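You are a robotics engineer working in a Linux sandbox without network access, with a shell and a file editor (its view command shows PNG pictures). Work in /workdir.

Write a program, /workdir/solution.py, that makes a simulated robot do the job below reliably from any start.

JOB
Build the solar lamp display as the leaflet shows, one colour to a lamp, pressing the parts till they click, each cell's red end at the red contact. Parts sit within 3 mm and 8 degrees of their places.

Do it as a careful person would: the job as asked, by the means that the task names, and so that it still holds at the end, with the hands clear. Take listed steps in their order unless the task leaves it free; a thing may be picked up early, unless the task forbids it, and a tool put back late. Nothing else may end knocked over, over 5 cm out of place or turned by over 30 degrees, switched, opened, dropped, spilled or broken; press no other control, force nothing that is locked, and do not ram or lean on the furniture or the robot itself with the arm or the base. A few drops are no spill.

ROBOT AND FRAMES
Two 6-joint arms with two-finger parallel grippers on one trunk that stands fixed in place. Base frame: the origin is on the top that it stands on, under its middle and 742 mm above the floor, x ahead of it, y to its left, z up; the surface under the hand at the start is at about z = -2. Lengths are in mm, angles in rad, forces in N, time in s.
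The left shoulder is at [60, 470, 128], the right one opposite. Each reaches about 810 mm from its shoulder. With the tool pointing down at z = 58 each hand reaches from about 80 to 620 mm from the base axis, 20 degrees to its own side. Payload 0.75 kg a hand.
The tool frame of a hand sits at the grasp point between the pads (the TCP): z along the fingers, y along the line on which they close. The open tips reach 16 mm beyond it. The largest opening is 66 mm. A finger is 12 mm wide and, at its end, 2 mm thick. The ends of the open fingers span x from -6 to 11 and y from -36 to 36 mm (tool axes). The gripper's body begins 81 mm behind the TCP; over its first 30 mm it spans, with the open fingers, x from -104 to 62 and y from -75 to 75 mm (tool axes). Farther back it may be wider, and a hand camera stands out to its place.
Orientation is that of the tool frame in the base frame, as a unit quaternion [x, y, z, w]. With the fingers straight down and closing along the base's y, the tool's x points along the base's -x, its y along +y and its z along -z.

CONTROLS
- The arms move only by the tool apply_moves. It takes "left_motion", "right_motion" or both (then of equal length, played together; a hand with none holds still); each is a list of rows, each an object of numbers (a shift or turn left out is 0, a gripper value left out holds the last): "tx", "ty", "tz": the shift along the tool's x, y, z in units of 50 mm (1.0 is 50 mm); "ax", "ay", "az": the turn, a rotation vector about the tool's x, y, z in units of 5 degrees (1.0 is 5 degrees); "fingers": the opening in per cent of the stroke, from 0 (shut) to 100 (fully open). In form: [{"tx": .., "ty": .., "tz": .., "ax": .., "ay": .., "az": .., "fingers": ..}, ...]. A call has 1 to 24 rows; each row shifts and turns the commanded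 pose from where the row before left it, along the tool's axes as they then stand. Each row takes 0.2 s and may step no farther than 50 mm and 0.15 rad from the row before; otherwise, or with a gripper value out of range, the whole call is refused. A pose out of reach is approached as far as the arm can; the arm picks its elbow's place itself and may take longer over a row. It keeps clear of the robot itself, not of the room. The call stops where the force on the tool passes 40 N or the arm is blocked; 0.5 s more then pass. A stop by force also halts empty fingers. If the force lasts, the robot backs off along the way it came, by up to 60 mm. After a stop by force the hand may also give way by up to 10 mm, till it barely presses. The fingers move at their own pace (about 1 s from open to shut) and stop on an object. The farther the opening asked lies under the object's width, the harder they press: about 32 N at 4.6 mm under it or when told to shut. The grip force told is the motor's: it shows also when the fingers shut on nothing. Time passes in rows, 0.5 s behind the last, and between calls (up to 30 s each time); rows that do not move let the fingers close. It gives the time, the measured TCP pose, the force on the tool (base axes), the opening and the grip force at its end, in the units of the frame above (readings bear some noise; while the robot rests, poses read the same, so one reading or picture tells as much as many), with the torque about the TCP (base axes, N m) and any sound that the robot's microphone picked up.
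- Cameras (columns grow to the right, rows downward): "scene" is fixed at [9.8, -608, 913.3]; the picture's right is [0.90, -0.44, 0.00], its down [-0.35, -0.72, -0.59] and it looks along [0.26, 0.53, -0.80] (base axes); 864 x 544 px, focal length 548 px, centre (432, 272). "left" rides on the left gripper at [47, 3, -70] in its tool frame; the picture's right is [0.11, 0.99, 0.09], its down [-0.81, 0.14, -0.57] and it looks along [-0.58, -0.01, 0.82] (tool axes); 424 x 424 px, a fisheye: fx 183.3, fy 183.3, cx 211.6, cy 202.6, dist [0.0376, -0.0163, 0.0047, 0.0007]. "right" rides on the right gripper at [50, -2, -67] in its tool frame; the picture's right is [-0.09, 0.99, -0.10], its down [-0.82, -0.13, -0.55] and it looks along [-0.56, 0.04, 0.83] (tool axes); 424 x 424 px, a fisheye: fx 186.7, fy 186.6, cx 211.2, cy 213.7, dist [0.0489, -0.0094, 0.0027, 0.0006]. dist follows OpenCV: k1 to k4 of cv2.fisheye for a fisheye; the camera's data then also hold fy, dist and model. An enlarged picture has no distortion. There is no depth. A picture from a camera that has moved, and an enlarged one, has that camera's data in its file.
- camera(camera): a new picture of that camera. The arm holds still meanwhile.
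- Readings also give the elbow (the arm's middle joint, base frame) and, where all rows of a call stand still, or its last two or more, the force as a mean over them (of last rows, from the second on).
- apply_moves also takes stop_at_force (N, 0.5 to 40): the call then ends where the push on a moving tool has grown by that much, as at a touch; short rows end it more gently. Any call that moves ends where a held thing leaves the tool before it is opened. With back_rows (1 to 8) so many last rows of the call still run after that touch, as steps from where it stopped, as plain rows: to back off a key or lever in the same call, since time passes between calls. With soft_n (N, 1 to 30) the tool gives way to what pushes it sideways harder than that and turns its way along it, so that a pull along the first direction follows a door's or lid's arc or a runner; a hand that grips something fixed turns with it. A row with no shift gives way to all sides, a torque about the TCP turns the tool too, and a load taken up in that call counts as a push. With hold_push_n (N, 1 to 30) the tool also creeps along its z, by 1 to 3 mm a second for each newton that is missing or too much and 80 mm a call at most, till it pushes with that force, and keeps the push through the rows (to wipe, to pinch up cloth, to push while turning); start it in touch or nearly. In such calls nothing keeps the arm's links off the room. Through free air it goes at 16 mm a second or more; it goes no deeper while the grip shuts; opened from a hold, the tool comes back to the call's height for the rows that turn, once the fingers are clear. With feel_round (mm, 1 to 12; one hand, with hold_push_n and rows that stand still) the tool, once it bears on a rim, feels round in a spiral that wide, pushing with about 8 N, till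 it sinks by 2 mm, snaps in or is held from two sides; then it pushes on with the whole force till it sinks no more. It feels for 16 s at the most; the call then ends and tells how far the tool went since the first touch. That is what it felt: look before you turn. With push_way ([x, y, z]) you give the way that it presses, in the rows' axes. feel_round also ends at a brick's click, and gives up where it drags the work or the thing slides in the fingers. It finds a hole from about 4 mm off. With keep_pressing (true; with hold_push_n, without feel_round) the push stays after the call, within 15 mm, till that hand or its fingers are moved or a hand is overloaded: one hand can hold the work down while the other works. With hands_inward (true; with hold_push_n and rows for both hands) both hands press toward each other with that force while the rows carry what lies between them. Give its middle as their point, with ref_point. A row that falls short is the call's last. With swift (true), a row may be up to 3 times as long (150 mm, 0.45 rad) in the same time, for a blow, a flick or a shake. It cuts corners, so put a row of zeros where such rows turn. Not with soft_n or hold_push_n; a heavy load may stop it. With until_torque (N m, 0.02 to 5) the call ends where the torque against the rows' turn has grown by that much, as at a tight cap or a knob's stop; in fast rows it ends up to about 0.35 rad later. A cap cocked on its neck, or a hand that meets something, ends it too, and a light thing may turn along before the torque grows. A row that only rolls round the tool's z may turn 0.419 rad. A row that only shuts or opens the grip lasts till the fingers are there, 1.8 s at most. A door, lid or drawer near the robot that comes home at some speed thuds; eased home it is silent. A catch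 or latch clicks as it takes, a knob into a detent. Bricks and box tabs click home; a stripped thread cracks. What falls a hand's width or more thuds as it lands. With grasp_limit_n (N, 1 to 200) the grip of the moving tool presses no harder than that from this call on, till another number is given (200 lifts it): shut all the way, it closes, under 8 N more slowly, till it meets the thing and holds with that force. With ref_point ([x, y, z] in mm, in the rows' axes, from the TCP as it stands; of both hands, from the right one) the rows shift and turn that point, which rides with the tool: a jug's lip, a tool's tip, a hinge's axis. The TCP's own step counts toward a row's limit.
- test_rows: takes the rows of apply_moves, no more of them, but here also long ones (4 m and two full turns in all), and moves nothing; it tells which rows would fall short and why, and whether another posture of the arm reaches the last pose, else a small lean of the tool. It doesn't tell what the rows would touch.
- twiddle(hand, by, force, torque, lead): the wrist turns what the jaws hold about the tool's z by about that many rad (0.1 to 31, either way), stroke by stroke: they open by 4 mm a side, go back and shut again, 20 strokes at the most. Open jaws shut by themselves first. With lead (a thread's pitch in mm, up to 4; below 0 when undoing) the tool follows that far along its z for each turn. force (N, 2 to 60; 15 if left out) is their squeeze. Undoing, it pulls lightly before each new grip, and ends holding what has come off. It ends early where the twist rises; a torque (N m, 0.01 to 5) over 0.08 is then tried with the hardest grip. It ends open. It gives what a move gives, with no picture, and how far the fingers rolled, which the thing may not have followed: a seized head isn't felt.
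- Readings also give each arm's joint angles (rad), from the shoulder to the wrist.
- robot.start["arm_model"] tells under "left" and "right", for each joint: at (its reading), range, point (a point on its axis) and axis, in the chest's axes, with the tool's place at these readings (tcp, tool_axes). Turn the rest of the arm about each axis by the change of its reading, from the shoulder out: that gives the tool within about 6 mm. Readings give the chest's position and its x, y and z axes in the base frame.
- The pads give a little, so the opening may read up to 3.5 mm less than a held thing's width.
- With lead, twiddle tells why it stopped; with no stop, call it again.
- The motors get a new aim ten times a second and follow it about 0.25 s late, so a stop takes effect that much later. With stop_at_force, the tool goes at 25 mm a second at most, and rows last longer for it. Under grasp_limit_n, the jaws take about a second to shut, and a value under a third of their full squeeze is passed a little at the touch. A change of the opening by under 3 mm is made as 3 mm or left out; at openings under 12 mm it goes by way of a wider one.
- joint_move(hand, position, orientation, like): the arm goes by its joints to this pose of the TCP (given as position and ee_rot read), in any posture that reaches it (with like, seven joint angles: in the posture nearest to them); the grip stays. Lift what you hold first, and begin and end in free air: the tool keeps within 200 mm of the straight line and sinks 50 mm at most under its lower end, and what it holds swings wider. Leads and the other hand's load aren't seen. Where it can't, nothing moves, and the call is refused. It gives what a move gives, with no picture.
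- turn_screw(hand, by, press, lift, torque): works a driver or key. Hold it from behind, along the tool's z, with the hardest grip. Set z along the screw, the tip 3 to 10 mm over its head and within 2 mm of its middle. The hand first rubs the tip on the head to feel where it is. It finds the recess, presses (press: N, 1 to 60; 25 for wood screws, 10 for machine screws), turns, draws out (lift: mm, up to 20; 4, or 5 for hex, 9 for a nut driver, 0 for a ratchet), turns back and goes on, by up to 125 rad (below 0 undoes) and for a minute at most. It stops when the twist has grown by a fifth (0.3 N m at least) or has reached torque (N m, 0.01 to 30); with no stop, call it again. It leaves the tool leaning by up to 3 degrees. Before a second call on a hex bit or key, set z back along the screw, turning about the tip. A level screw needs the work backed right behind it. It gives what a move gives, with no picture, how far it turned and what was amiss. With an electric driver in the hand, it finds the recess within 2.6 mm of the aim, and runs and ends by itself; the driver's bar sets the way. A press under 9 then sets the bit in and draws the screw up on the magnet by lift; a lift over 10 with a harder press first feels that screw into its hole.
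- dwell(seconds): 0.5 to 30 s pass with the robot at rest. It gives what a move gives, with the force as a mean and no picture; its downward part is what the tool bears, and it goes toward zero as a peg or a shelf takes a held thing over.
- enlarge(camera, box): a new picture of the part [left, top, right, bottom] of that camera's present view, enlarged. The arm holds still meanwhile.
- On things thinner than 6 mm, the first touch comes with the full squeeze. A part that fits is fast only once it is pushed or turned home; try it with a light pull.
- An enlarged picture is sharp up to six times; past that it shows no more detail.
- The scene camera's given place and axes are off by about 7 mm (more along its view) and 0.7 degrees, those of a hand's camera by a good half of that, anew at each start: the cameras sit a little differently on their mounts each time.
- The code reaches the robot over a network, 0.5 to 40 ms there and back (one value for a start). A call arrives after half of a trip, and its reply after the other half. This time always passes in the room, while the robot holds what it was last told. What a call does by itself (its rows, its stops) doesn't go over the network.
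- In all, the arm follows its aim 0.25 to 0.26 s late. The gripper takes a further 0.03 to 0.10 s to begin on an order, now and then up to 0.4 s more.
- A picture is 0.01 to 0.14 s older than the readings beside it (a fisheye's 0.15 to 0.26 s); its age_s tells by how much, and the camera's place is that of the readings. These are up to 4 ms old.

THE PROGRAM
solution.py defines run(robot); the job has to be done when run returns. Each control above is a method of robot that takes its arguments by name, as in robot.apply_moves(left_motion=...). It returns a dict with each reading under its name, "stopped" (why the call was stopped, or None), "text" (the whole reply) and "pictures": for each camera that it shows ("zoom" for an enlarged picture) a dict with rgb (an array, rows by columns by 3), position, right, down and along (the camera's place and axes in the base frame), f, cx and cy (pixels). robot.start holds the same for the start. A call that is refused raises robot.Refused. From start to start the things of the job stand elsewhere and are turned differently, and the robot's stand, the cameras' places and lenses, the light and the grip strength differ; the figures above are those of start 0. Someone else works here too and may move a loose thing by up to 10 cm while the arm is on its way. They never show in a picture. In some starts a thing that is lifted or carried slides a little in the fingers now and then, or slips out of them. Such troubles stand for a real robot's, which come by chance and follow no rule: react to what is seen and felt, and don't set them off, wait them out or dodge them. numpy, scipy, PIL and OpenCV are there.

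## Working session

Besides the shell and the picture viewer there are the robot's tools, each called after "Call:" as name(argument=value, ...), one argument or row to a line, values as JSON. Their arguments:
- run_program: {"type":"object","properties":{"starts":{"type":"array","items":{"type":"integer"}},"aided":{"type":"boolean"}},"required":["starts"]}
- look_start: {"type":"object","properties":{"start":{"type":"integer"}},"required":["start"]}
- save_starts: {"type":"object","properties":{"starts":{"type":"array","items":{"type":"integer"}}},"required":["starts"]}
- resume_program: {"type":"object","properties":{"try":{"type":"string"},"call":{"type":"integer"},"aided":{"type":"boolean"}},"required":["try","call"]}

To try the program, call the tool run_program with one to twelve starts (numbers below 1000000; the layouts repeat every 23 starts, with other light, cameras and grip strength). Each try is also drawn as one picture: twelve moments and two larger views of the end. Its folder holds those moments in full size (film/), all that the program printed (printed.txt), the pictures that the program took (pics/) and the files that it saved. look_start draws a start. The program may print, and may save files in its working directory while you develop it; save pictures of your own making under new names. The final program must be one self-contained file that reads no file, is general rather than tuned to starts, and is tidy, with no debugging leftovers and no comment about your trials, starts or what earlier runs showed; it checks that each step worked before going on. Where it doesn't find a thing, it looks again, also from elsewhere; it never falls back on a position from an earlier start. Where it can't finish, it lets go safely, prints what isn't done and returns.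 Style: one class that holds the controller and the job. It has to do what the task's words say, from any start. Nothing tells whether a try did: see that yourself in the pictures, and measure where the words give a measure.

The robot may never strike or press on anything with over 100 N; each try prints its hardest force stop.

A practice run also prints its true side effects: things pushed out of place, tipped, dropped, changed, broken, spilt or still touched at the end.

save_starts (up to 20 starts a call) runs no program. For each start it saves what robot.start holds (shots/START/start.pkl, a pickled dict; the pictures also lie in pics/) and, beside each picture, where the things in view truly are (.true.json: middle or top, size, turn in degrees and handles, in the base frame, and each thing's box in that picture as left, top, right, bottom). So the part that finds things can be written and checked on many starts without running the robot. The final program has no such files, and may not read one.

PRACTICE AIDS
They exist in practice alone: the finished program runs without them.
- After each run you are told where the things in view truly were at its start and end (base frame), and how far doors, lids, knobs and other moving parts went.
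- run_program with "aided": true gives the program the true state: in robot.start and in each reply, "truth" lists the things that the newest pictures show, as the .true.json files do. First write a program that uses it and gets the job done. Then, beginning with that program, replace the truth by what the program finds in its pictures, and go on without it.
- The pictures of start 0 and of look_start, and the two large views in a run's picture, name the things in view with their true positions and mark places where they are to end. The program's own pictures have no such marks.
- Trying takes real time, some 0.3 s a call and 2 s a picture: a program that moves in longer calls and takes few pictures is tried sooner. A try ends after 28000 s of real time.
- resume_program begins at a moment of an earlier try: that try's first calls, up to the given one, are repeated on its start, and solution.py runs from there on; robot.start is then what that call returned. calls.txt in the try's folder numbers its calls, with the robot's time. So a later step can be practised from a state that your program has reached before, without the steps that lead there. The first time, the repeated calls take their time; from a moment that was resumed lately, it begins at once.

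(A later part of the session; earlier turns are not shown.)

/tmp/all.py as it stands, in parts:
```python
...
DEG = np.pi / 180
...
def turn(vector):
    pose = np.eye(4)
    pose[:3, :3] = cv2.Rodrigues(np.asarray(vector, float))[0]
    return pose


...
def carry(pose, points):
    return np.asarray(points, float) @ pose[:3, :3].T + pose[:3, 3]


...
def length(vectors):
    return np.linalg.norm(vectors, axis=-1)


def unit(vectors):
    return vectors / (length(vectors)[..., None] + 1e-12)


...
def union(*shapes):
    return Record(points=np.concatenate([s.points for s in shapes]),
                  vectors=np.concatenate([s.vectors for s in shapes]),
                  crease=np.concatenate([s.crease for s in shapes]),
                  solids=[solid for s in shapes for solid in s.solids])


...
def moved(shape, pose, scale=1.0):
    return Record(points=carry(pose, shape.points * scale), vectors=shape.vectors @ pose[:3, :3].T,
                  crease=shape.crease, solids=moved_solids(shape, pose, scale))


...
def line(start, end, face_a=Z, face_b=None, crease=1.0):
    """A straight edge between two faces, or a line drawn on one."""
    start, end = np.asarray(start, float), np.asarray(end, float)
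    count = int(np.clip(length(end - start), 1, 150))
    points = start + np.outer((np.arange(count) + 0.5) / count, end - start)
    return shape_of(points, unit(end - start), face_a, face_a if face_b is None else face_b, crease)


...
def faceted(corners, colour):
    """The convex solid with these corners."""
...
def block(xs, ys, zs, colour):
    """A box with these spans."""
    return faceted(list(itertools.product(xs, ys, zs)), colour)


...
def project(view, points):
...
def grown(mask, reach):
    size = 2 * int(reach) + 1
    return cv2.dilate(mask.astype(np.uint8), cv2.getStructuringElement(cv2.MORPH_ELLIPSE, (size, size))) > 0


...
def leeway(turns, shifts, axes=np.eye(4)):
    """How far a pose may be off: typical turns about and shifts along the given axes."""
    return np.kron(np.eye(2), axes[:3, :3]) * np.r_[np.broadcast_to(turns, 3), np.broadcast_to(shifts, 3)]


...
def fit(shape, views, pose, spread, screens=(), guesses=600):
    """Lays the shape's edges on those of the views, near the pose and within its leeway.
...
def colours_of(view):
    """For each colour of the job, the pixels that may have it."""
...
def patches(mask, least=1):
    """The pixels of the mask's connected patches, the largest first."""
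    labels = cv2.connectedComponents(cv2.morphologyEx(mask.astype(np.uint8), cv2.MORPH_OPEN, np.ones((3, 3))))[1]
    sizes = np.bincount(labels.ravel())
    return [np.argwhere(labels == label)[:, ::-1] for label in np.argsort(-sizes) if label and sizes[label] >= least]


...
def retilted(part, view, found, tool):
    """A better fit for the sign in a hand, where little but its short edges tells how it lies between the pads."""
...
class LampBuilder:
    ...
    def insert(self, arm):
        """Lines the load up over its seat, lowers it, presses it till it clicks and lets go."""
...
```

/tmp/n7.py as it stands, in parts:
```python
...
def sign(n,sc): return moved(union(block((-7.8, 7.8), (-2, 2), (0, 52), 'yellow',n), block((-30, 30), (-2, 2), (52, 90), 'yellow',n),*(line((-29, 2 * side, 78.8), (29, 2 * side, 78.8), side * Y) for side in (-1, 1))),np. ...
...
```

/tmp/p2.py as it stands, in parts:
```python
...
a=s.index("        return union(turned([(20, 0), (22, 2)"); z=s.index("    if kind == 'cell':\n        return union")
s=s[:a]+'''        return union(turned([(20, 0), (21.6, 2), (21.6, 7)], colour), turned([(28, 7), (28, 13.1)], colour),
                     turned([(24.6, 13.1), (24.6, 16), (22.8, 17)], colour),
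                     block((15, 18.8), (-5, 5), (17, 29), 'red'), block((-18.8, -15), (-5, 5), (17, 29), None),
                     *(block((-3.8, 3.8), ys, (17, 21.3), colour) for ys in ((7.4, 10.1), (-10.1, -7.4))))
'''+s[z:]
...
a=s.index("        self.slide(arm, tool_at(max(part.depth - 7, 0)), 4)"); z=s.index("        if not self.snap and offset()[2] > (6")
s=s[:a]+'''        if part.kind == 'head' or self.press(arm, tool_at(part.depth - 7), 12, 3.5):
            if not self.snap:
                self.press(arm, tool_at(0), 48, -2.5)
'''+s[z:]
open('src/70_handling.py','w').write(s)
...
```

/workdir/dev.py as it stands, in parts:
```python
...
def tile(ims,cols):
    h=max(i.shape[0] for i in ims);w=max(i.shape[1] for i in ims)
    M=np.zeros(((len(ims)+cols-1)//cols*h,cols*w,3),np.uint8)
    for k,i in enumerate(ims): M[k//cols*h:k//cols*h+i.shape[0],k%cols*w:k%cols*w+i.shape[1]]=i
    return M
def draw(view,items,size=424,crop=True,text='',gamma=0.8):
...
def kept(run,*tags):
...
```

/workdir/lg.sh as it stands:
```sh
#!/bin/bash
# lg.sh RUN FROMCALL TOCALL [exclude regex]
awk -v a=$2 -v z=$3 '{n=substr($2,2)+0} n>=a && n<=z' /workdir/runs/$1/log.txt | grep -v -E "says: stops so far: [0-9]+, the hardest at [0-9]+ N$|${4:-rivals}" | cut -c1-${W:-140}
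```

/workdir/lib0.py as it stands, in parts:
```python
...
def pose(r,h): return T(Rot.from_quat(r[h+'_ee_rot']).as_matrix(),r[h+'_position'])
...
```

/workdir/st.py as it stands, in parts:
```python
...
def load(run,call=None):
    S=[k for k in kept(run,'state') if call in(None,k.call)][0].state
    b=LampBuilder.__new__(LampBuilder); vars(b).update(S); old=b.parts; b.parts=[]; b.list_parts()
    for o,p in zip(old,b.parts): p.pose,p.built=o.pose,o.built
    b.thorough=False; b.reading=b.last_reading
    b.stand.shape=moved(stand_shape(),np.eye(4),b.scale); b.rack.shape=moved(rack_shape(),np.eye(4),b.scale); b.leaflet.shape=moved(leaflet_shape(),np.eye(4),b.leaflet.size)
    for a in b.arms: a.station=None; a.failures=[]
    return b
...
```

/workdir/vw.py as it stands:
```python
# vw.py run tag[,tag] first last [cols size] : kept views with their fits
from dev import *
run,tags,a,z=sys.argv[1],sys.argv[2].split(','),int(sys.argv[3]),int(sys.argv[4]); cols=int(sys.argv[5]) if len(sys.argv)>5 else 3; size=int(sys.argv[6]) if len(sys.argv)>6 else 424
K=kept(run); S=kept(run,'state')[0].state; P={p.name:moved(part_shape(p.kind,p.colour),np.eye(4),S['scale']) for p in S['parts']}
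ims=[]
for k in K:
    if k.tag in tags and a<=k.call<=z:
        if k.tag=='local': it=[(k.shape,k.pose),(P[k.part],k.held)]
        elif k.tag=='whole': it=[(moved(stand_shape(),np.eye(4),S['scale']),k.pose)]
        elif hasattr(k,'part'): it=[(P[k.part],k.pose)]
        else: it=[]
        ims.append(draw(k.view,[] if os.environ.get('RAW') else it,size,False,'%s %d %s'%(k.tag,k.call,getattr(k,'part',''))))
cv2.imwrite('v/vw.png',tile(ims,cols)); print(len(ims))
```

```bash
cd /workdir && export OPENBLAS_NUM_THREADS=1; ls runs | tr '\n' ' ' | tail -c 900; echo; ls runs/*/keep*.pkl | cut -d/ -f2 | uniq | tr '\n' ' '; cat > /tmp/s1.py <<'E'
import sys; sys.path.insert(0,'/workdir')
from dev import *
def shape(w,t=2,c=6.1):
    post = [(side * x, y, z) for x, z in ((c, 0), (w, 4), (w, 50)) for side in (-1, 1) for y in (-t, t)]
    return union(faceted(post, 'yellow'), block((-30.1, 30.1), (-2, 2), (50, 90.2), 'yellow'),
                 *(line((-29, 2 * side, 78.8), (29, 2 * side, 78.8), side * Y) for side in (-1, 1)))
out={}
for run in ['050_start%d'%i for i in (14,37,17,40,38,35)]:
    s=kept(run,'state')[0].state['scale']
    K=[k for k in kept(run,'held','pick','after') if k.part=='price sign']
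    out[run]=(s,K)
    n=0
    for k in K:
        if k.tag=='held':
            n+=1
            if n>3 and n%6: continue
        r=[]
        for w in (7.6,7.8,8.0,8.2):
            sh=moved(shape(w,2,w-1.7),np.eye(4),s)
            f=fit(sh,[k.view],k.pose,leeway(2*DEG,3),(),600)
            ray=unit(k.pose[:3,3]-k.view.pose[:3,3])
            r.append('%.3f %5.1f'%(f.score,(f.pose[:3,3]-k.pose[:3,3])@ray))
        print(run,k.tag,k.call,'ray',ray@k.pose[:3,:3],round(length(k.pose[:3,3]-k.view.pose[:3,3])),' | '.join(r))
for s,K in out.values():
    for k in K: k.view.edges=None
pickle.dump(out,open('/tmp/signs.pkl','wb'))
E
python /tmp/s1.py
```

```text
3 031_start24 031_start25 031_start8 032_start23 032_start24 032_start25 032_start8 033_start27 033_start28 033_start29 033_start30 034_start31 034_start32 034_start33 034_start34 034_start46 034_start47 034_start48 034_start49 038_start46 038_start50 038_start52 038_start56 038_start92 038_start99 039_start46 040_start46 040_start52 041_start46 041_start52 041_start99 042_start56 043_start34 044_start46 044_start51 044_start53 044_start54 044_start55 044_start57 044_start71 044_start72 045_start54 045_start70 045_start73 045_start74 045_start77 045_start78 045_start79 045_start80 046_start12 046_start13 046_start14 046_start15 046_start16 046_start17 048_start13 048_start14 048_start15 048_start17 048_start37 048_start40 049_start11 049_start14 049_start17 049_start31 049_start35 049_start36 049_start38 049_start39 050_start14 050_start17 050_start35 050_start37 050_start38 050_start40 
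023_start0 034_start46 038_start46 039_start46 040_start46 040_start52 041_start46 041_start52 041_start99 042_start56 043_start34 049_start11 049_start14 049_start17 049_start31 049_start35 049_start36 049_start38 049_start39 050_start14 050_start17 050_start35 050_start37 050_start38 050_start40 050_start14 pick 1047 ray [-0.27 -0.   -0.96] 239 0.648   1.7 | 0.648   1.7 | 0.649   1.8 | 0.647   1.9
050_start14 pick 1051 ray [-0.29 -0.01 -0.96] 216 0.683   0.4 | 0.690   0.4 | 0.692   0.4 | 0.684   0.4
050_start14 held 1057 ray [-0.32 -0.01 -0.95] 190 0.878   0.9 | 0.879   0.9 | 0.878   0.9 | 0.876   0.9
050_start14 pick 1062 ray [-0.01 -0.68 -0.73] 158 0.543  -0.0 | 0.600  -0.0 | 0.645   0.1 | 0.634   0.6
050_start14 pick 1067 ray [-0.03 -0.93 -0.37] 114 0.661  -2.9 | 0.713  -0.3 | 0.738   0.1 | 0.679   0.4
050_start14 held 1079 ray [-0.03 -0.95 -0.32] 99 0.373  -0.4 | 0.383  -0.0 | 0.335   0.2 | 0.311  -0.1
050_start14 held 1090 ray [-0.03 -0.95 -0.32] 99 0.368  -0.4 | 0.380  -0.1 | 0.349   1.0 | 0.298   1.8
050_start14 held 1118 ray [-0.03 -0.95 -0.32] 99 0.372  -0.4 | 0.379  -0.1 | 0.342   0.3 | 0.303   1.8
050_start14 after 1167 ray [ 0.02  0.82 -0.57] 130 0.591  -0.8 | 0.619  -0.9 | 0.625  -0.0 | 0.610   0.6
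050_start37 pick 983 ray [-0.25  0.   -0.97] 226 0.735   4.0 | 0.735   4.0 | 0.735   4.0 | 0.735   4.0
050_start37 pick 987 ray [-0.28  0.02 -0.96] 200 0.679   0.9 | 0.688   1.2 | 0.662   2.1 | 0.670   2.1
050_start37 held 993 ray [-0.33  0.04 -0.94] 172 0.624  -1.8 | 0.627  -1.8 | 0.631  -1.8 | 0.629  -1.8
050_start37 pick 998 ray [-0.07 -0.7  -0.71] 167 0.573  -0.1 | 0.639  -0.1 | 0.691  -0.0 | 0.696   0.2
050_start37 pick 1003 ray [-0.08 -0.92 -0.38] 124 0.683  -2.5 | 0.753  -2.4 | 0.766  -2.0 | 0.722   1.1
050_start37 held 1015 ray [-0.09 -0.94 -0.34] 110 0.376  -0.3 | 0.403  -0.1 | 0.385   0.3 | 0.346   1.7
050_start37 held 1028 ray [-0.08 -0.94 -0.34] 109 0.378  -0.2 | 0.413  -0.0 | 0.386   0.5 | 0.334   1.4
050_start37 held 1062 ray [-0.07 -0.94 -0.33] 109 0.376  -0.2 | 0.394  -0.0 | 0.359   0.3 | 0.311   0.8
050_start37 held 1131 ray [-0.07 -0.95 -0.31] 108 0.383  -0.4 | 0.405  -0.0 | 0.371   0.4 | 0.326  -0.1
050_start37 pick 1197 ray [ 0.06 -0.9  -0.43] 157 0.859  -0.1 | 0.912  -0.1 | 0.936   0.2 | 0.915   0.6
050_start37 pick 1204 ray [ 0.09 -0.82 -0.56] 123 0.861  -0.1 | 0.912  -0.0 | 0.928   0.2 | 0.897   0.4
050_start37 pick 1215 ray [-0.07  0.67 -0.74] 159 0.687   0.0 | 0.754  -0.0 | 0.800   0.1 | 0.800   0.2
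050_start37 pick 1223 ray [-0.05  0.93 -0.37] 113 0.647  -0.6 | 0.736  -0.4 | 0.798  -0.1 | 0.757   0.4
050_start37 held 1235 ray [-0.07  0.95 -0.31] 97 0.357  -0.5 | 0.362  -0.1 | 0.323   0.2 | 0.289  -0.1
050_start37 held 1306 ray [-0.07  0.95 -0.31] 97 0.344  -0.4 | 0.363  -0.1 | 0.330   0.1 | 0.293  -0.1
050_start37 held 1371 ray [-0.07  0.95 -0.3 ] 97 0.351  -0.5 | 0.370  -0.1 | 0.330   0.2 | 0.295  -0.2
050_start37 pick 1401 ray [-0.05 -0.88 -0.47] 151 0.824   0.1 | 0.887   0.0 | 0.916   0.3 | 0.893   0.8
050_start37 pick 1406 ray [-0.06 -0.78 -0.62] 115 0.828  -0.0 | 0.884   0.0 | 0.905   0.2 | 0.879   0.6
050_start37 pick 1417 ray [ 0.08  0.56 -0.82] 194 0.665  -0.0 | 0.740   0.1 | 0.798   0.1 | 0.842   0.9
050_start37 pick 1422 ray [ 0.07  0.82 -0.56] 135 0.698  -0.9 | 0.733  -0.9 | 0.817  -0.9 | 0.837  -0.8
050_start37 after 1459 ray [ 0.07  0.75 -0.66] 158 0.571   0.8 | 0.608   0.7 | 0.641   0.6 | 0.656   0.8
050_start17 pick 997 ray [ 0.4   0.06 -0.92] 195 0.665   0.2 | 0.665   0.2 | 0.664   0.2 | 0.663   0.2
050_start17 pick 1001 ray [ 0.43  0.05 -0.9 ] 175 0.669  -0.5 | 0.667  -0.5 | 0.670  -0.7 | 0.666  -0.6
050_start17 held 1008 ray [ 0.51  0.06 -0.86] 146 0.649   0.5 | 0.651   0.4 | 0.654   0.4 | 0.655   0.6
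050_start17 held 1016 ray [ 0.51  0.06 -0.86] 146 0.623   0.2 | 0.629   0.3 | 0.633   0.4 | 0.633   0.5
050_start17 after 1035 ray [-0.42 -0.05 -0.91] 194 0.686   0.0 | 0.681   0.0 | 0.680  -0.1 | 0.682  -0.0
050_start40 pick 959 ray [ 0.47  0.06 -0.88] 189 0.738   0.3 | 0.731   0.3 | 0.738   0.3 | 0.734   0.3
050_start40 pick 964 ray [ 0.52  0.06 -0.85] 169 0.734   0.1 | 0.730   0.2 | 0.730  -0.0 | 0.728  -0.0
050_start40 held 971 ray [ 0.62  0.07 -0.78] 143 0.691   0.9 | 0.699   1.0 | 0.705   1.2 | 0.711   1.3
050_start40 held 977 ray [ 0.62  0.07 -0.78] 143 0.681   1.0 | 0.688   1.1 | 0.694   1.2 | 0.696   1.4
050_start40 after 991 ray [-0.51 -0.06 -0.86] 190 0.710   0.2 | 0.713   0.2 | 0.713   0.2 | 0.714   0.1
050_start38 pick 983 ray [-0.18 -0.02 -0.98] 211 0.761   0.6 | 0.756   0.7 | 0.756   0.7 | 0.762   0.7
050_start38 pick 987 ray [-0.18 -0.01 -0.98] 184 0.718   1.5 | 0.718   1.5 | 0.717   1.5 | 0.717   1.4
050_start38 held 994 ray [-0.24 -0.   -0.97] 158 0.769  -1.2 | 0.769  -1.2 | 0.769  -1.2 | 0.769  -1.2
050_start38 held 1002 ray [-0.24 -0.   -0.97] 158 0.753  -0.8 | 0.753  -0.8 | 0.753  -0.8 | 0.753  -0.8
050_start38 held 1011 ray [-0.24 -0.   -0.97] 158 0.757  -0.9 | 0.757  -0.9 | 0.757  -0.9 | 0.757  -0.9
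050_start38 after 1036 ray [-0.2  -0.   -0.98] 209 0.886   0.2 | 0.886   0.2 | 0.886   0.2 | 0.886   0.2
050_start35 pick 906 ray [ 0.31 -0.01 -0.95] 221 0.798   1.1 | 0.825  -1.0 | 0.798   1.1 | 0.799   1.3
050_start35 pick 910 ray [ 0.34 -0.03 -0.94] 196 0.695  -0.5 | 0.699  -0.9 | 0.691  -0.4 | 0.695  -0.4
050_start35 held 917 ray [ 0.37 -0.04 -0.93] 169 0.576  -1.5 | 0.566  -0.1 | 0.570  -1.5 | 0.574  -1.5
050_start35 pick 922 ray [-0.49  0.04 -0.87] 181 0.693   0.4 | 0.694   0.6 | 0.699   0.8 | 0.701   1.0
050_start35 pick 927 ray [-0.51  0.05 -0.86] 161 0.689   0.1 | 0.692   0.2 | 0.692   0.3 | 0.688   0.5
050_start35 held 936 ray [-0.6   0.05 -0.8 ] 136 0.654  -0.1 | 0.655  -0.1 | 0.667  -0.3 | 0.671  -0.2
050_start35 held 943 ray [-0.6   0.05 -0.8 ] 135 0.630   0.7 | 0.637   0.8 | 0.643   0.9 | 0.647   1.0
050_start35 after 964 ray [-0.49  0.04 -0.87] 182 0.661  -0.4 | 0.661  -0.6 | 0.661  -0.6 | 0.662  -0.6
```

```bash
cd /workdir && export OPENBLAS_NUM_THREADS=1; cat > /tmp/s2.py <<'E'
import sys; sys.path.insert(0,'/workdir')
from dev import *
out=pickle.load(open('/tmp/signs.pkl','rb'))
ims=[]
for run,call in (('050_start14',1090),('050_start37',1028),('050_start37',1306),('050_start37',1204),('050_start37',1223)):
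    s,K=out[run]; k=[k for k in K if k.call==call][0]; v=k.view
    side=-np.sign((k.pose[:3,3]-v.pose[:3,3])@k.pose[:3,1])
    A,B=np.meshgrid(np.arange(-14,14,0.1),np.arange(-3,94,0.1))
    P=np.stack([A,0*A+2*side,B],-1)*s
    p=project(v,carry(k.pose,P.reshape(-1,3))).reshape(*A.shape,2).astype(np.float32)
    im=cv2.remap((255*(v.rgb[...,::-1]/255)**.7).astype(np.uint8),p[...,0],p[...,1],cv2.INTER_CUBIC)
    for z in (0,4,50,78.8,90): im[int(round((z+3)*10)),::4]=(255,0,0)
    for x in (-8,8): im[::4,int(round((x+14)*10))]=(255,0,0)
    ims.append(im); print(v.rgb.shape,v.focal)
cv2.imwrite('v/a.png',tile(ims,5))
E
python /tmp/s2.py
```

```text
(424, 424, 3) [334.2 334.2]
(424, 424, 3) [359.1 359.1]
(424, 424, 3) [331.2 331.2]
(424, 424, 3) [256.1 256.1]
(424, 424, 3) [341.5 341.5]
```

View /workdir/v/a.png

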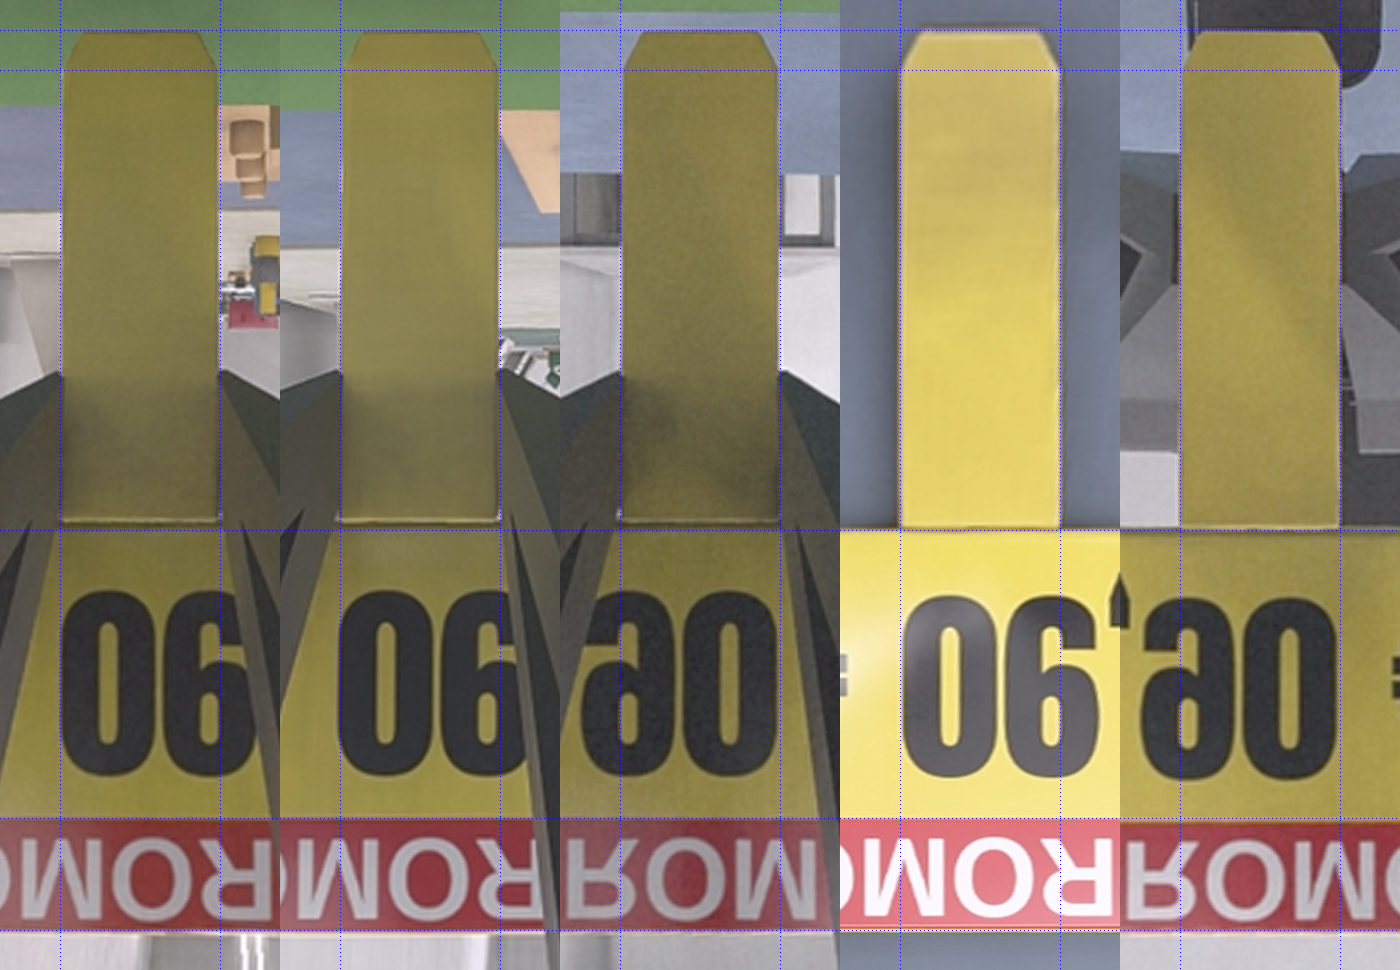

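```bash
cd /workdir && cat src/62_looking.py src/45_colours.py; sed -n 60,146p src/20_shapes.py
```

```text
    # ------------------------------------------------------------ looking

    def rest(self):
        """Pictures are a little older than the readings, so the arm has to stand still for a moment."""
        if not self.still:
            self.ask('dwell', seconds=0.5)

    def picture(self, arm, points=None):
        """A view from the hand's camera, enlarged to show these points if there are any."""
        self.rest()
        tool = self.tool(arm)
        arm.camera.pose = tool @ arm.mount
        if points is None:
            view = view_of(self.ask('camera', camera=arm.name)['pictures'][arm.name])
            view.usable &= length(np.indices(view.usable.shape).T - view.centre) < 1.1 * view.focal[0]
        else:
            view = view_of(self.ask('enlarge', camera=arm.name, box=box_for(arm.camera, points))['pictures']['zoom'])
        view.pose = arm.camera.pose
        fingers = np.zeros(view.usable.shape, np.uint8)
        for sections in carry(tool, finger_sections(self.gap(arm), np.linspace(16.2, -60, 14))):
            for pair in zip(sections, sections[1:]):
                paint(fingers, project(view, np.vstack(pair)), 1)
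        view.grey, view.fingers = arm.greys[points is None], view.usable & ~grown(fingers == 0, 6)
        view.usable &= ~grown(fingers, 3 + view.focal[0] / 150)
        return view

    def face(self, point, distance, lean, arms, earlier, towards=0 * X):
        """Brings a camera to this distance from the point, by about that lean from straight above.

        It prefers to look towards the given side, and a posture unlike the earlier ones, to which it is added.
        Gives the arm.
        """
        gaze = inverse(shift([50, 0, -68]) @ turn(-12 * DEG * Y))
        grid = np.array(list(itertools.product(np.arange(12) * 30 * DEG, lean + np.array([-15, 0, 15, 30]) * DEG,
                                               (0.85, 1, 1.3), np.arange(12) * 30 * DEG)))
        poses = np.tile(np.eye(4), (len(grid), 1, 1))
        poses[:, :3, :3] = Rotation.from_euler('ZYZ', grid[:, [0, 1, 3]] + (0, np.pi, 0)).as_matrix()
        poses[:, :3, 3] = point - poses[:, :3, 2] * distance * grid[:, [2]]
        choices = []
        for arm in arms:
            postures, costs = self.rate(arm, poses @ gaze, self.balls(arm, 45))
            costs += (3 * (grid[:, 1] - lean)) ** 2 + (3 * (grid[:, 2] - 1)) ** 2 + 0.3 * arm.parked
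            costs += 0.08 * length(postures - self.posture(arm)) - 3 * poses[:, :3, 2] @ towards
            for posture in earlier:
                costs += 1.5 * np.exp(-length((postures - posture) * (2, 2, 1, 1, 1, 0.5)) ** 2)
            choices.append((costs.min(), arm, postures[costs.argmin()]))
        cost, arm, posture = min(choices, key=lambda choice: choice[0])
        if not np.isfinite(cost):
            raise RuntimeError('no camera gets there')
        earlier.append(posture)
        self.travel(arm, posture)
        return arm

    def mount_camera(self, arm):
        """Corrects the camera's place on the hand, and its colour cast, by the fingers in its pictures."""
        self.rest()
        tool, outline = self.tool(arm), finger_outline(self.gap(arm))
        tips = carry(tool, outline.points[outline.points[:, 2] > -15])
        view = self.picture(arm, tips)
        view.usable[:] = True
        found = fit(outline, [view], tool, leeway(0.4 * DEG, 5), guesses=4000)
        LOG('mount', arm.name, round(found.score, 2), (inverse(found.pose) @ tool)[:3, 3], turn_of(inverse(found.pose) @ tool) / DEG)  #D
        if found.score < 0.6:
            return False
        arm.mount = inverse(found.pose) @ view.pose
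        views = [self.picture(arm, tips), self.picture(arm)]
        arm.greys = [np.log(np.median(view.rgb[view.fingers], 0) + 6) for view in views]
        return True

# ---------------------------------------------------------------- colours

def shades_of(view):
    """How red, how blue and how light the pixels are, as logarithms. The grey fingers are the yardstick."""
    image = np.log(cv2.GaussianBlur(view.rgb.astype(np.float32), (0, 0), 0.9) + 6) - view.grey
    red, green, blue = np.moveaxis(image, -1, 0)
    return red - green, blue - green, (red + green + blue) / 3


def colours_of(view):
    """For each colour of the job, the pixels that may have it."""
    if view.colours is not None:
        return view.colours
    warm, cool, light = shades_of(view)
    bluish = (cool - warm > 0.11) & (cool > -0.12) & (warm < -0.04) & (light > 0.4)
    tint, level = (np.median(x[bluish]) for x in (cool - warm, light)) if bluish.mean() > 0.1 else (0.25, 1.0)
    light, tint = light - level, (cool - warm) / tint
    plain = (cool > -0.18) & (warm < 0.15) & (cool - warm > -0.22)
    grey = plain & (tint < 0.5)
    yellow = ndimage.binary_opening((warm > -0.12) & (cool < -0.35 - 2 * np.maximum(warm, 0)))
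    lettering = view.focal[0] / 45
    view.colours = {
        'orange': (warm > np.where(cool > -0.2, 0.3, 0.38)) & (cool < -0.02),
        'red': (warm > 0.4) & (cool > -0.4 * warm) | (warm > 0.8),
        'green': (warm < -0.15) & (cool < -0.17),
        'yellow': ~grown(~grown(yellow, lettering), lettering),
        'wood': (warm > 0.06) & (warm < 0.38) & (cool < -0.2),
        'white': grey & (light > -0.35),
        'black': grey & (light < -0.15) | plain & (light < -0.7),
        'dark': plain & (light < -0.7),
        'glass': plain & (light > 0.1) & (tint < 0.75),
        'table': bluish & ~grey}
    return view.colours


def patches(mask, least=1):
    """The pixels of the mask's connected patches, the largest first."""
    labels = cv2.connectedComponents(cv2.morphologyEx(mask.astype(np.uint8), cv2.MORPH_OPEN, np.ones((3, 3))))[1]
    sizes = np.bincount(labels.ravel())
    return [np.argwhere(labels == label)[:, ::-1] for label in np.argsort(-sizes) if label and sizes[label] >= least]


def lie_of(places):
    """The middle of places on a level, and the heading and length of their long side."""
    middle, sides, angle = cv2.minAreaRect(places[:, :2].astype(np.float32))
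    return np.r_[middle, places[0, 2]], (angle + 90 * (sides[1] > sides[0])) * DEG, max(sides)


def table_top(view):
    """The pixels well within the table's outline."""
    outline = np.zeros(view.usable.shape, np.uint8)
    pieces = patches(colours_of(view)['table'] & view.usable, 800)
    if pieces:
        paint(outline, np.vstack(pieces), 1)
    return ~grown(outline == 0, 5)


def covered(view, solids):
    """The pixels that show these solids."""
    image = np.zeros(view.usable.shape, np.uint8)
    for solid in solids:
        points = solid.corners
        if len(points) <= 8:
            points = np.linspace(points[:, None], points[None], 12).reshape(-1, 3)
        ahead = unit(points - view.pose[:3, 3]) @ view.pose[:3, 2] > 0.15
        if ahead.any():
            paint(image, project(view, points[ahead]), 1)
    return image > 0


    return shape_of(points, unit(end - start), face_a, face_a if face_b is None else face_b, crease)


def ring(radius, centre, face=Z):
    """A circle drawn on a level face."""
    out = spokes(int(6 * radius))
    return shape_of(centre + radius * out, np.cross(Z, out), face, face, 1.0)


def rectangle(xs, ys, z):
    """A rectangle drawn on a level face."""
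    loop = [(xs[0], ys[0], z), (xs[1], ys[0], z), (xs[1], ys[1], z), (xs[0], ys[1], z)]
    return union(*(line(loop[i - 1], loop[i]) for i in range(4)))


def solid_only(corners, colour):
    return shape_of(np.zeros((0, 3)), X, X, X, 0, np.asarray(corners, float), colour)


def faceted(corners, colour):
    """The convex solid with these corners."""
    hull = ConvexHull(corners)
    pieces = [solid_only(corners, colour)]
    for (face, across), neighbour in np.ndenumerate(hull.neighbors):
        first, second = hull.equations[[face, neighbour], :3]
        if face < neighbour and first @ second < 0.999:
            pieces.append(line(*hull.points[np.delete(hull.simplices[face], across)], first, second, 0.5))
    return union(*pieces)


def block(xs, ys, zs, colour):
    """A box with these spans."""
    return faceted(list(itertools.product(xs, ys, zs)), colour)


def turned(profile, colour, crease=0.4):
    """A convex solid of revolution about z, from (radius, height) pairs going up."""
    profile = np.array(profile, float)
    steps = unit(np.diff(profile, axis=0))
    faces = np.vstack([(0, -1), np.c_[steps[:, 1], -steps[:, 0]], (0, 1)])

    def swept(pair, out):
        return pair[0] * out + pair[1] * Z

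    pieces = [solid_only(np.concatenate([swept(p, spokes(20)) for p in profile]), colour)]
    for pair, below, above in zip(profile, faces, faces[1:]):
        out = spokes(max(int(6 * pair[0]), 6))
        pieces.append(shape_of(swept(pair, out), np.cross(Z, out), swept(below, out),
                               swept(above, out), crease * (below @ above < 0.8)))
    out, before, after = spokes(72), spokes(72, -0.5), spokes(72, 0.5)
    for low, high, step, face in zip(profile, profile[1:], steps, faces[1:]):
        count = max(int(length(high - low)), 1)
        for share in (np.arange(count) + 0.5) / count:
            pieces.append(shape_of(swept(low + share * (high - low), out), swept(step, out),
                                   swept(face, before), swept(face, after), 0))
    return union(*pieces)


def behind(solid, points, eye, margin):
    """Which points the solid, grown by the margin, hides from the eye."""
    centre = solid.corners.mean(0)
    sight = unit(points - eye)
    near = length(np.cross(sight, centre - eye)) < length(solid.corners - centre).max() + 2 * margin
    hidden = np.zeros(len(points), bool)
    if near.any():
        outside = points[near] @ solid.planes[:, :3].T + solid.planes[:, 3] - margin
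        closing = (points[near] - eye) @ solid.planes[:, :3].T
        crossing = outside / np.where(np.abs(closing) < 1e-9, 1e-9, closing)
        enter = np.where(closing > -1e-9, crossing, 0).max(1).clip(0)
        leave = np.where(closing > -1e-9, 1, crossing).min(1)
        hidden[near] = enter < leave
    return hidden


def visible_edges(shape, eye, screens=()):
    """Points, tangents and weights of the edges that the eye sees."""
    facing = np.einsum('nij,nj->ni', shape.vectors[:, 1:], eye - shape.points) > 0
    weights = np.where(facing[:, 0] != facing[:, 1], shape.crease.clip(1), facing[:, 0] * shape.crease)
    keep = weights > 0
    points, tangents, weights = shape.points[keep], shape.vectors[keep, 0], weights[keep]
    for solids, margin in ((shape.solids, -0.15), (screens, 1.0)):
        for solid in solids:
            weights[behind(solid, points, eye, margin)] *= 0.4 * (solid.colour == 'glass')
    keep = weights > 0.1
    return points[keep], tangents[keep], weights[keep]
```

```bash
cd /workdir && export OPENBLAS_NUM_THREADS=1; cat > /tmp/s3.py <<'E'
import sys; sys.path.insert(0,'/workdir')
from dev import *
out=pickle.load(open('/tmp/signs.pkl','rb'))
def shape(w,t=2,c=6.0,top=90.2,band=78.8):
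    post = [(side * x, y, z) for x, z in ((c, 0), (w, 4), (w, 50)) for side in (-1, 1) for y in (-t, t)]
    return union(faceted(post, 'yellow'), block((-30.1, 30.1), (-2, 2), (50, top), 'yellow'),
                 *(line((-29, 2 * side, band), (29, 2 * side, band), side * Y) for side in (-1, 1)))
ims=[]
for run,call in (('050_start14',1079),('050_start14',1090),('050_start14',1118),('050_start37',1015),('050_start37',1028),('050_start37',1131),('050_start37',1235),('050_start37',1306),('050_start37',1371)):
    s,K=out[run]; k=[k for k in K if k.call==call][0]; v=k.view; r=[]
    for w in (7.8,7.9,8.0):
        v.usable=~grown(v.fingers,9+v.focal[0]/150) if v.fingers is not None else None
        if v.usable is None:
            c=colours_of(Record(**{**vars(v),'colours':None})); dark=(v.rgb.mean(2)<75)&~c['yellow']&~c['red']
            big=np.zeros(dark.shape,bool)
            for p in patches(dark,3000): big[p[:,1],p[:,0]]=1
            v.usable=~grown(big,5)
        v.edges=None
        sh=moved(shape(w),np.eye(4),s); part=Record(shape=sh)
        tool=k.pose@turn(90*DEG*Z)
        fits=[fit(sh,[v],k.pose,leeway(np.array([1.5,3*wide,1.5])*DEG,(2*wide,.6,2*wide),tool),(),600*wide) for wide in (1,3)]
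        f=fits[int(fits[1].score > fits[0].score + 0.06)]
        if w==8: ims.append(draw(v,[(sh,f.pose)],424,False))
        g=retilted(part,v,f,tool)
        ray=unit(k.pose[:3,3]-k.view.pose[:3,3])
        r.append('%.2f %5.1f > %.2f %5.1f'%(f.score,(f.pose[:3,3]-k.pose[:3,3])@ray,g.score,(g.pose[:3,3]-k.pose[:3,3])@ray))
    print(run,k.call,' | '.join(r))
cv2.imwrite('v/a.png',tile(ims,3))
E
python /tmp/s3.py
```

```text
050_start14 1079 0.82  -0.1 > 0.37   2.4 | 0.80   0.1 > 0.37   2.5 | 0.76   2.5 > 0.35   2.8
050_start14 1090 0.85  -0.0 > 0.36   2.2 | 0.84   0.7 > 0.37   2.4 | 0.81   1.9 > 0.36   2.6
050_start14 1118 0.83  -0.1 > 0.37   0.0 | 0.81   0.1 > 0.37   2.3 | 0.78   0.2 > 0.36   2.5
050_start37 1015 0.86  -0.1 > 0.39  -0.0 | 0.86   0.1 > 0.40   2.1 | 0.82   0.3 > 0.38   2.2
050_start37 1028 0.86  -0.1 > 0.39   0.0 | 0.86   0.1 > 0.38   0.2 | 0.83   0.3 > 0.37   2.4
050_start37 1131 0.86  -0.1 > 0.40   0.0 | 0.85   0.2 > 0.39   0.1 | 0.81   0.3 > 0.38   2.5
050_start37 1235 0.81  -0.2 > 0.35   0.0 | 0.80   0.0 > 0.80   0.0 | 0.76   0.1 > 0.76   0.1
050_start37 1306 0.81  -0.2 > 0.38   0.1 | 0.80   0.0 > 0.38   2.4 | 0.76   0.0 > 0.37   2.5
050_start37 1371 0.83  -0.2 > 0.39   0.1 | 0.81   0.0 > 0.38   2.4 | 0.77   0.1 > 0.36   2.6
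```

View /workdir/v/a.png

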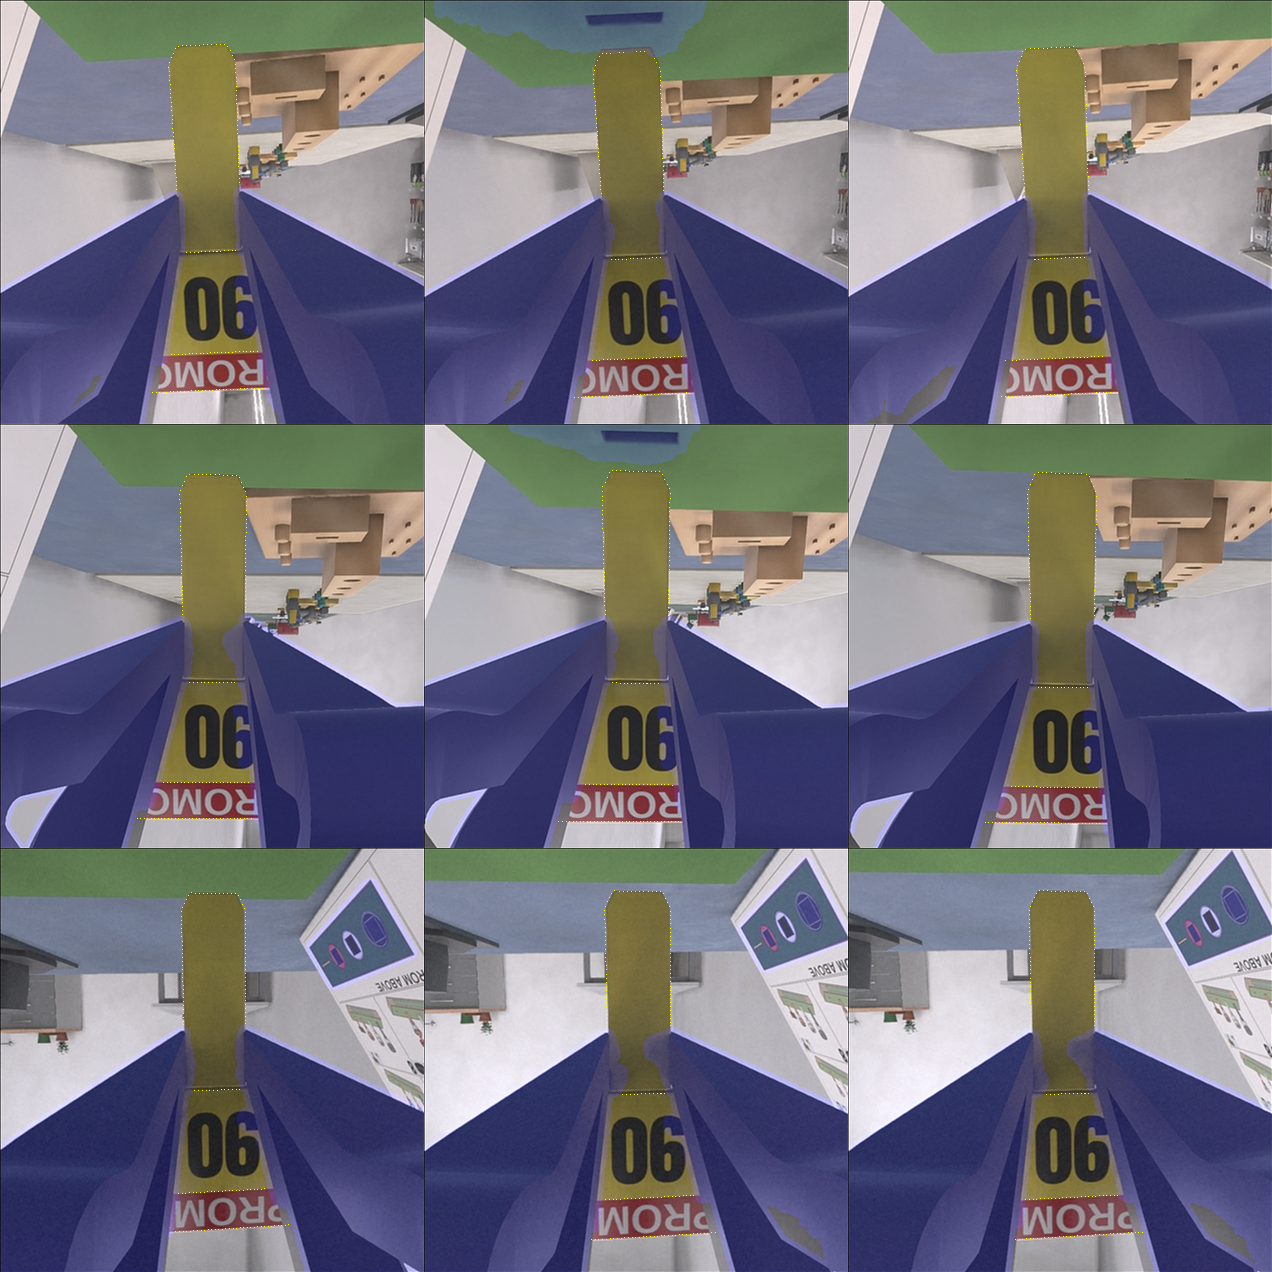

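```bash
cd /workdir && export OPENBLAS_NUM_THREADS=1; W=150 ./lg.sh 050_start14 258 335; python vw.py 050_start14 pick,held 258 282 4 380
```

```text
 426.9 #258   after 0.93 [-0.4 -0.2 -0.1] [-0.2 -0.  -0.1]
 426.9 #258   TRUE white spike [-0.4  0.3  0. ] 64 0
 426.9 #258 STATE white spike
 426.9 #258 black spike cost 6.2 left lean -65 open 25 
 442.0 #263   see 0.78 0.72 [532.4 239.7   2.2] [ 0.7 -1.5 -1.2] [ 0.2  0.3 -0.2]
 449.1 #269   see 0.77 0.75 [532.2 239.6   1.7] [-0.1 -0.1 -0.3] [-0.2 -0.2  0.1]
 451.1 #270   down [-1.   0.9 -0.8]
 452.0 #271   gap 15.9 17.3 32.7 [-1.2  0.4 -0.7]
 466.2 #276   held 0.2 [ 2.1 -0.6 -0.8] [-0.2 -1.4  0.4]
 466.2 #276 TROUBLE the black spike is not seen well in the hand
 472.0 #280   held 0.2 [-0.5 -0.7  1.7] [-0.2  0.2  0.4]
 472.0 #280 TROUBLE the black spike is not seen well in the hand
 477.4 #284   held 0.2 [ 1.9 -0.9  0.1] [-0.4 -1.7  0.8]
 477.4 #284 TROUBLE the black spike is not seen well in the hand
 482.8 #288   held 0.17 [-0.2 -0.5  1.6] [-0.5  0.1  0.9]
 482.8 #288 TROUBLE the black spike is not seen well in the hand
 488.6 #292   held 0.23 [ 1.7 -1.1 -0.3] [-0.1 -1.6  0.1]
 488.6 #292 TROUBLE the black spike is not seen well in the hand
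 494.4 #296   held 0.19 [-0.  -0.2  1.4] [-0.1  0.7  0.1]
 494.4 #296 TROUBLE the black spike is not seen well in the hand
 499.9 #300   held 0.18 [ 0.6 -0.7  0.7] [ 0.2  0.5 -0.5]
 499.9 #300 TROUBLE the black spike is not seen well in the hand
 511.0 #305   held 0.82 [-10.   -0.   14.9] [  0.  -21.5  -0.1]
 525.1 #317 black spike cost 0.2 left lean -45 open 33 
 534.5 #321   see 0.76 0.63 [218.   99.9   2.6] [-0.6 -0.2  0.8] [-0.1  0.  -0.1]
 541.6 #327   see 0.79 0.67 [218.2 100.2   2.8] [0.2 0.3 0.1] [ 0.1 -0.1 -0.1]
 543.3 #328   down [ 0.3  0.2 -0.1]
 544.5 #329   gap 15.8 17.3 32.7 [-0.2  0.2 -1.1]
 552.9 #333   held 0.76 [-1.3  0.2  1.4] [-0.2 -3.7  0.1]
 552.9 #335   seat 0.74 0.89 48 [-1.6  0.8  1.3] [ 0.3  0.  -0. ] [-0.7  0.5  1.1]
4
```

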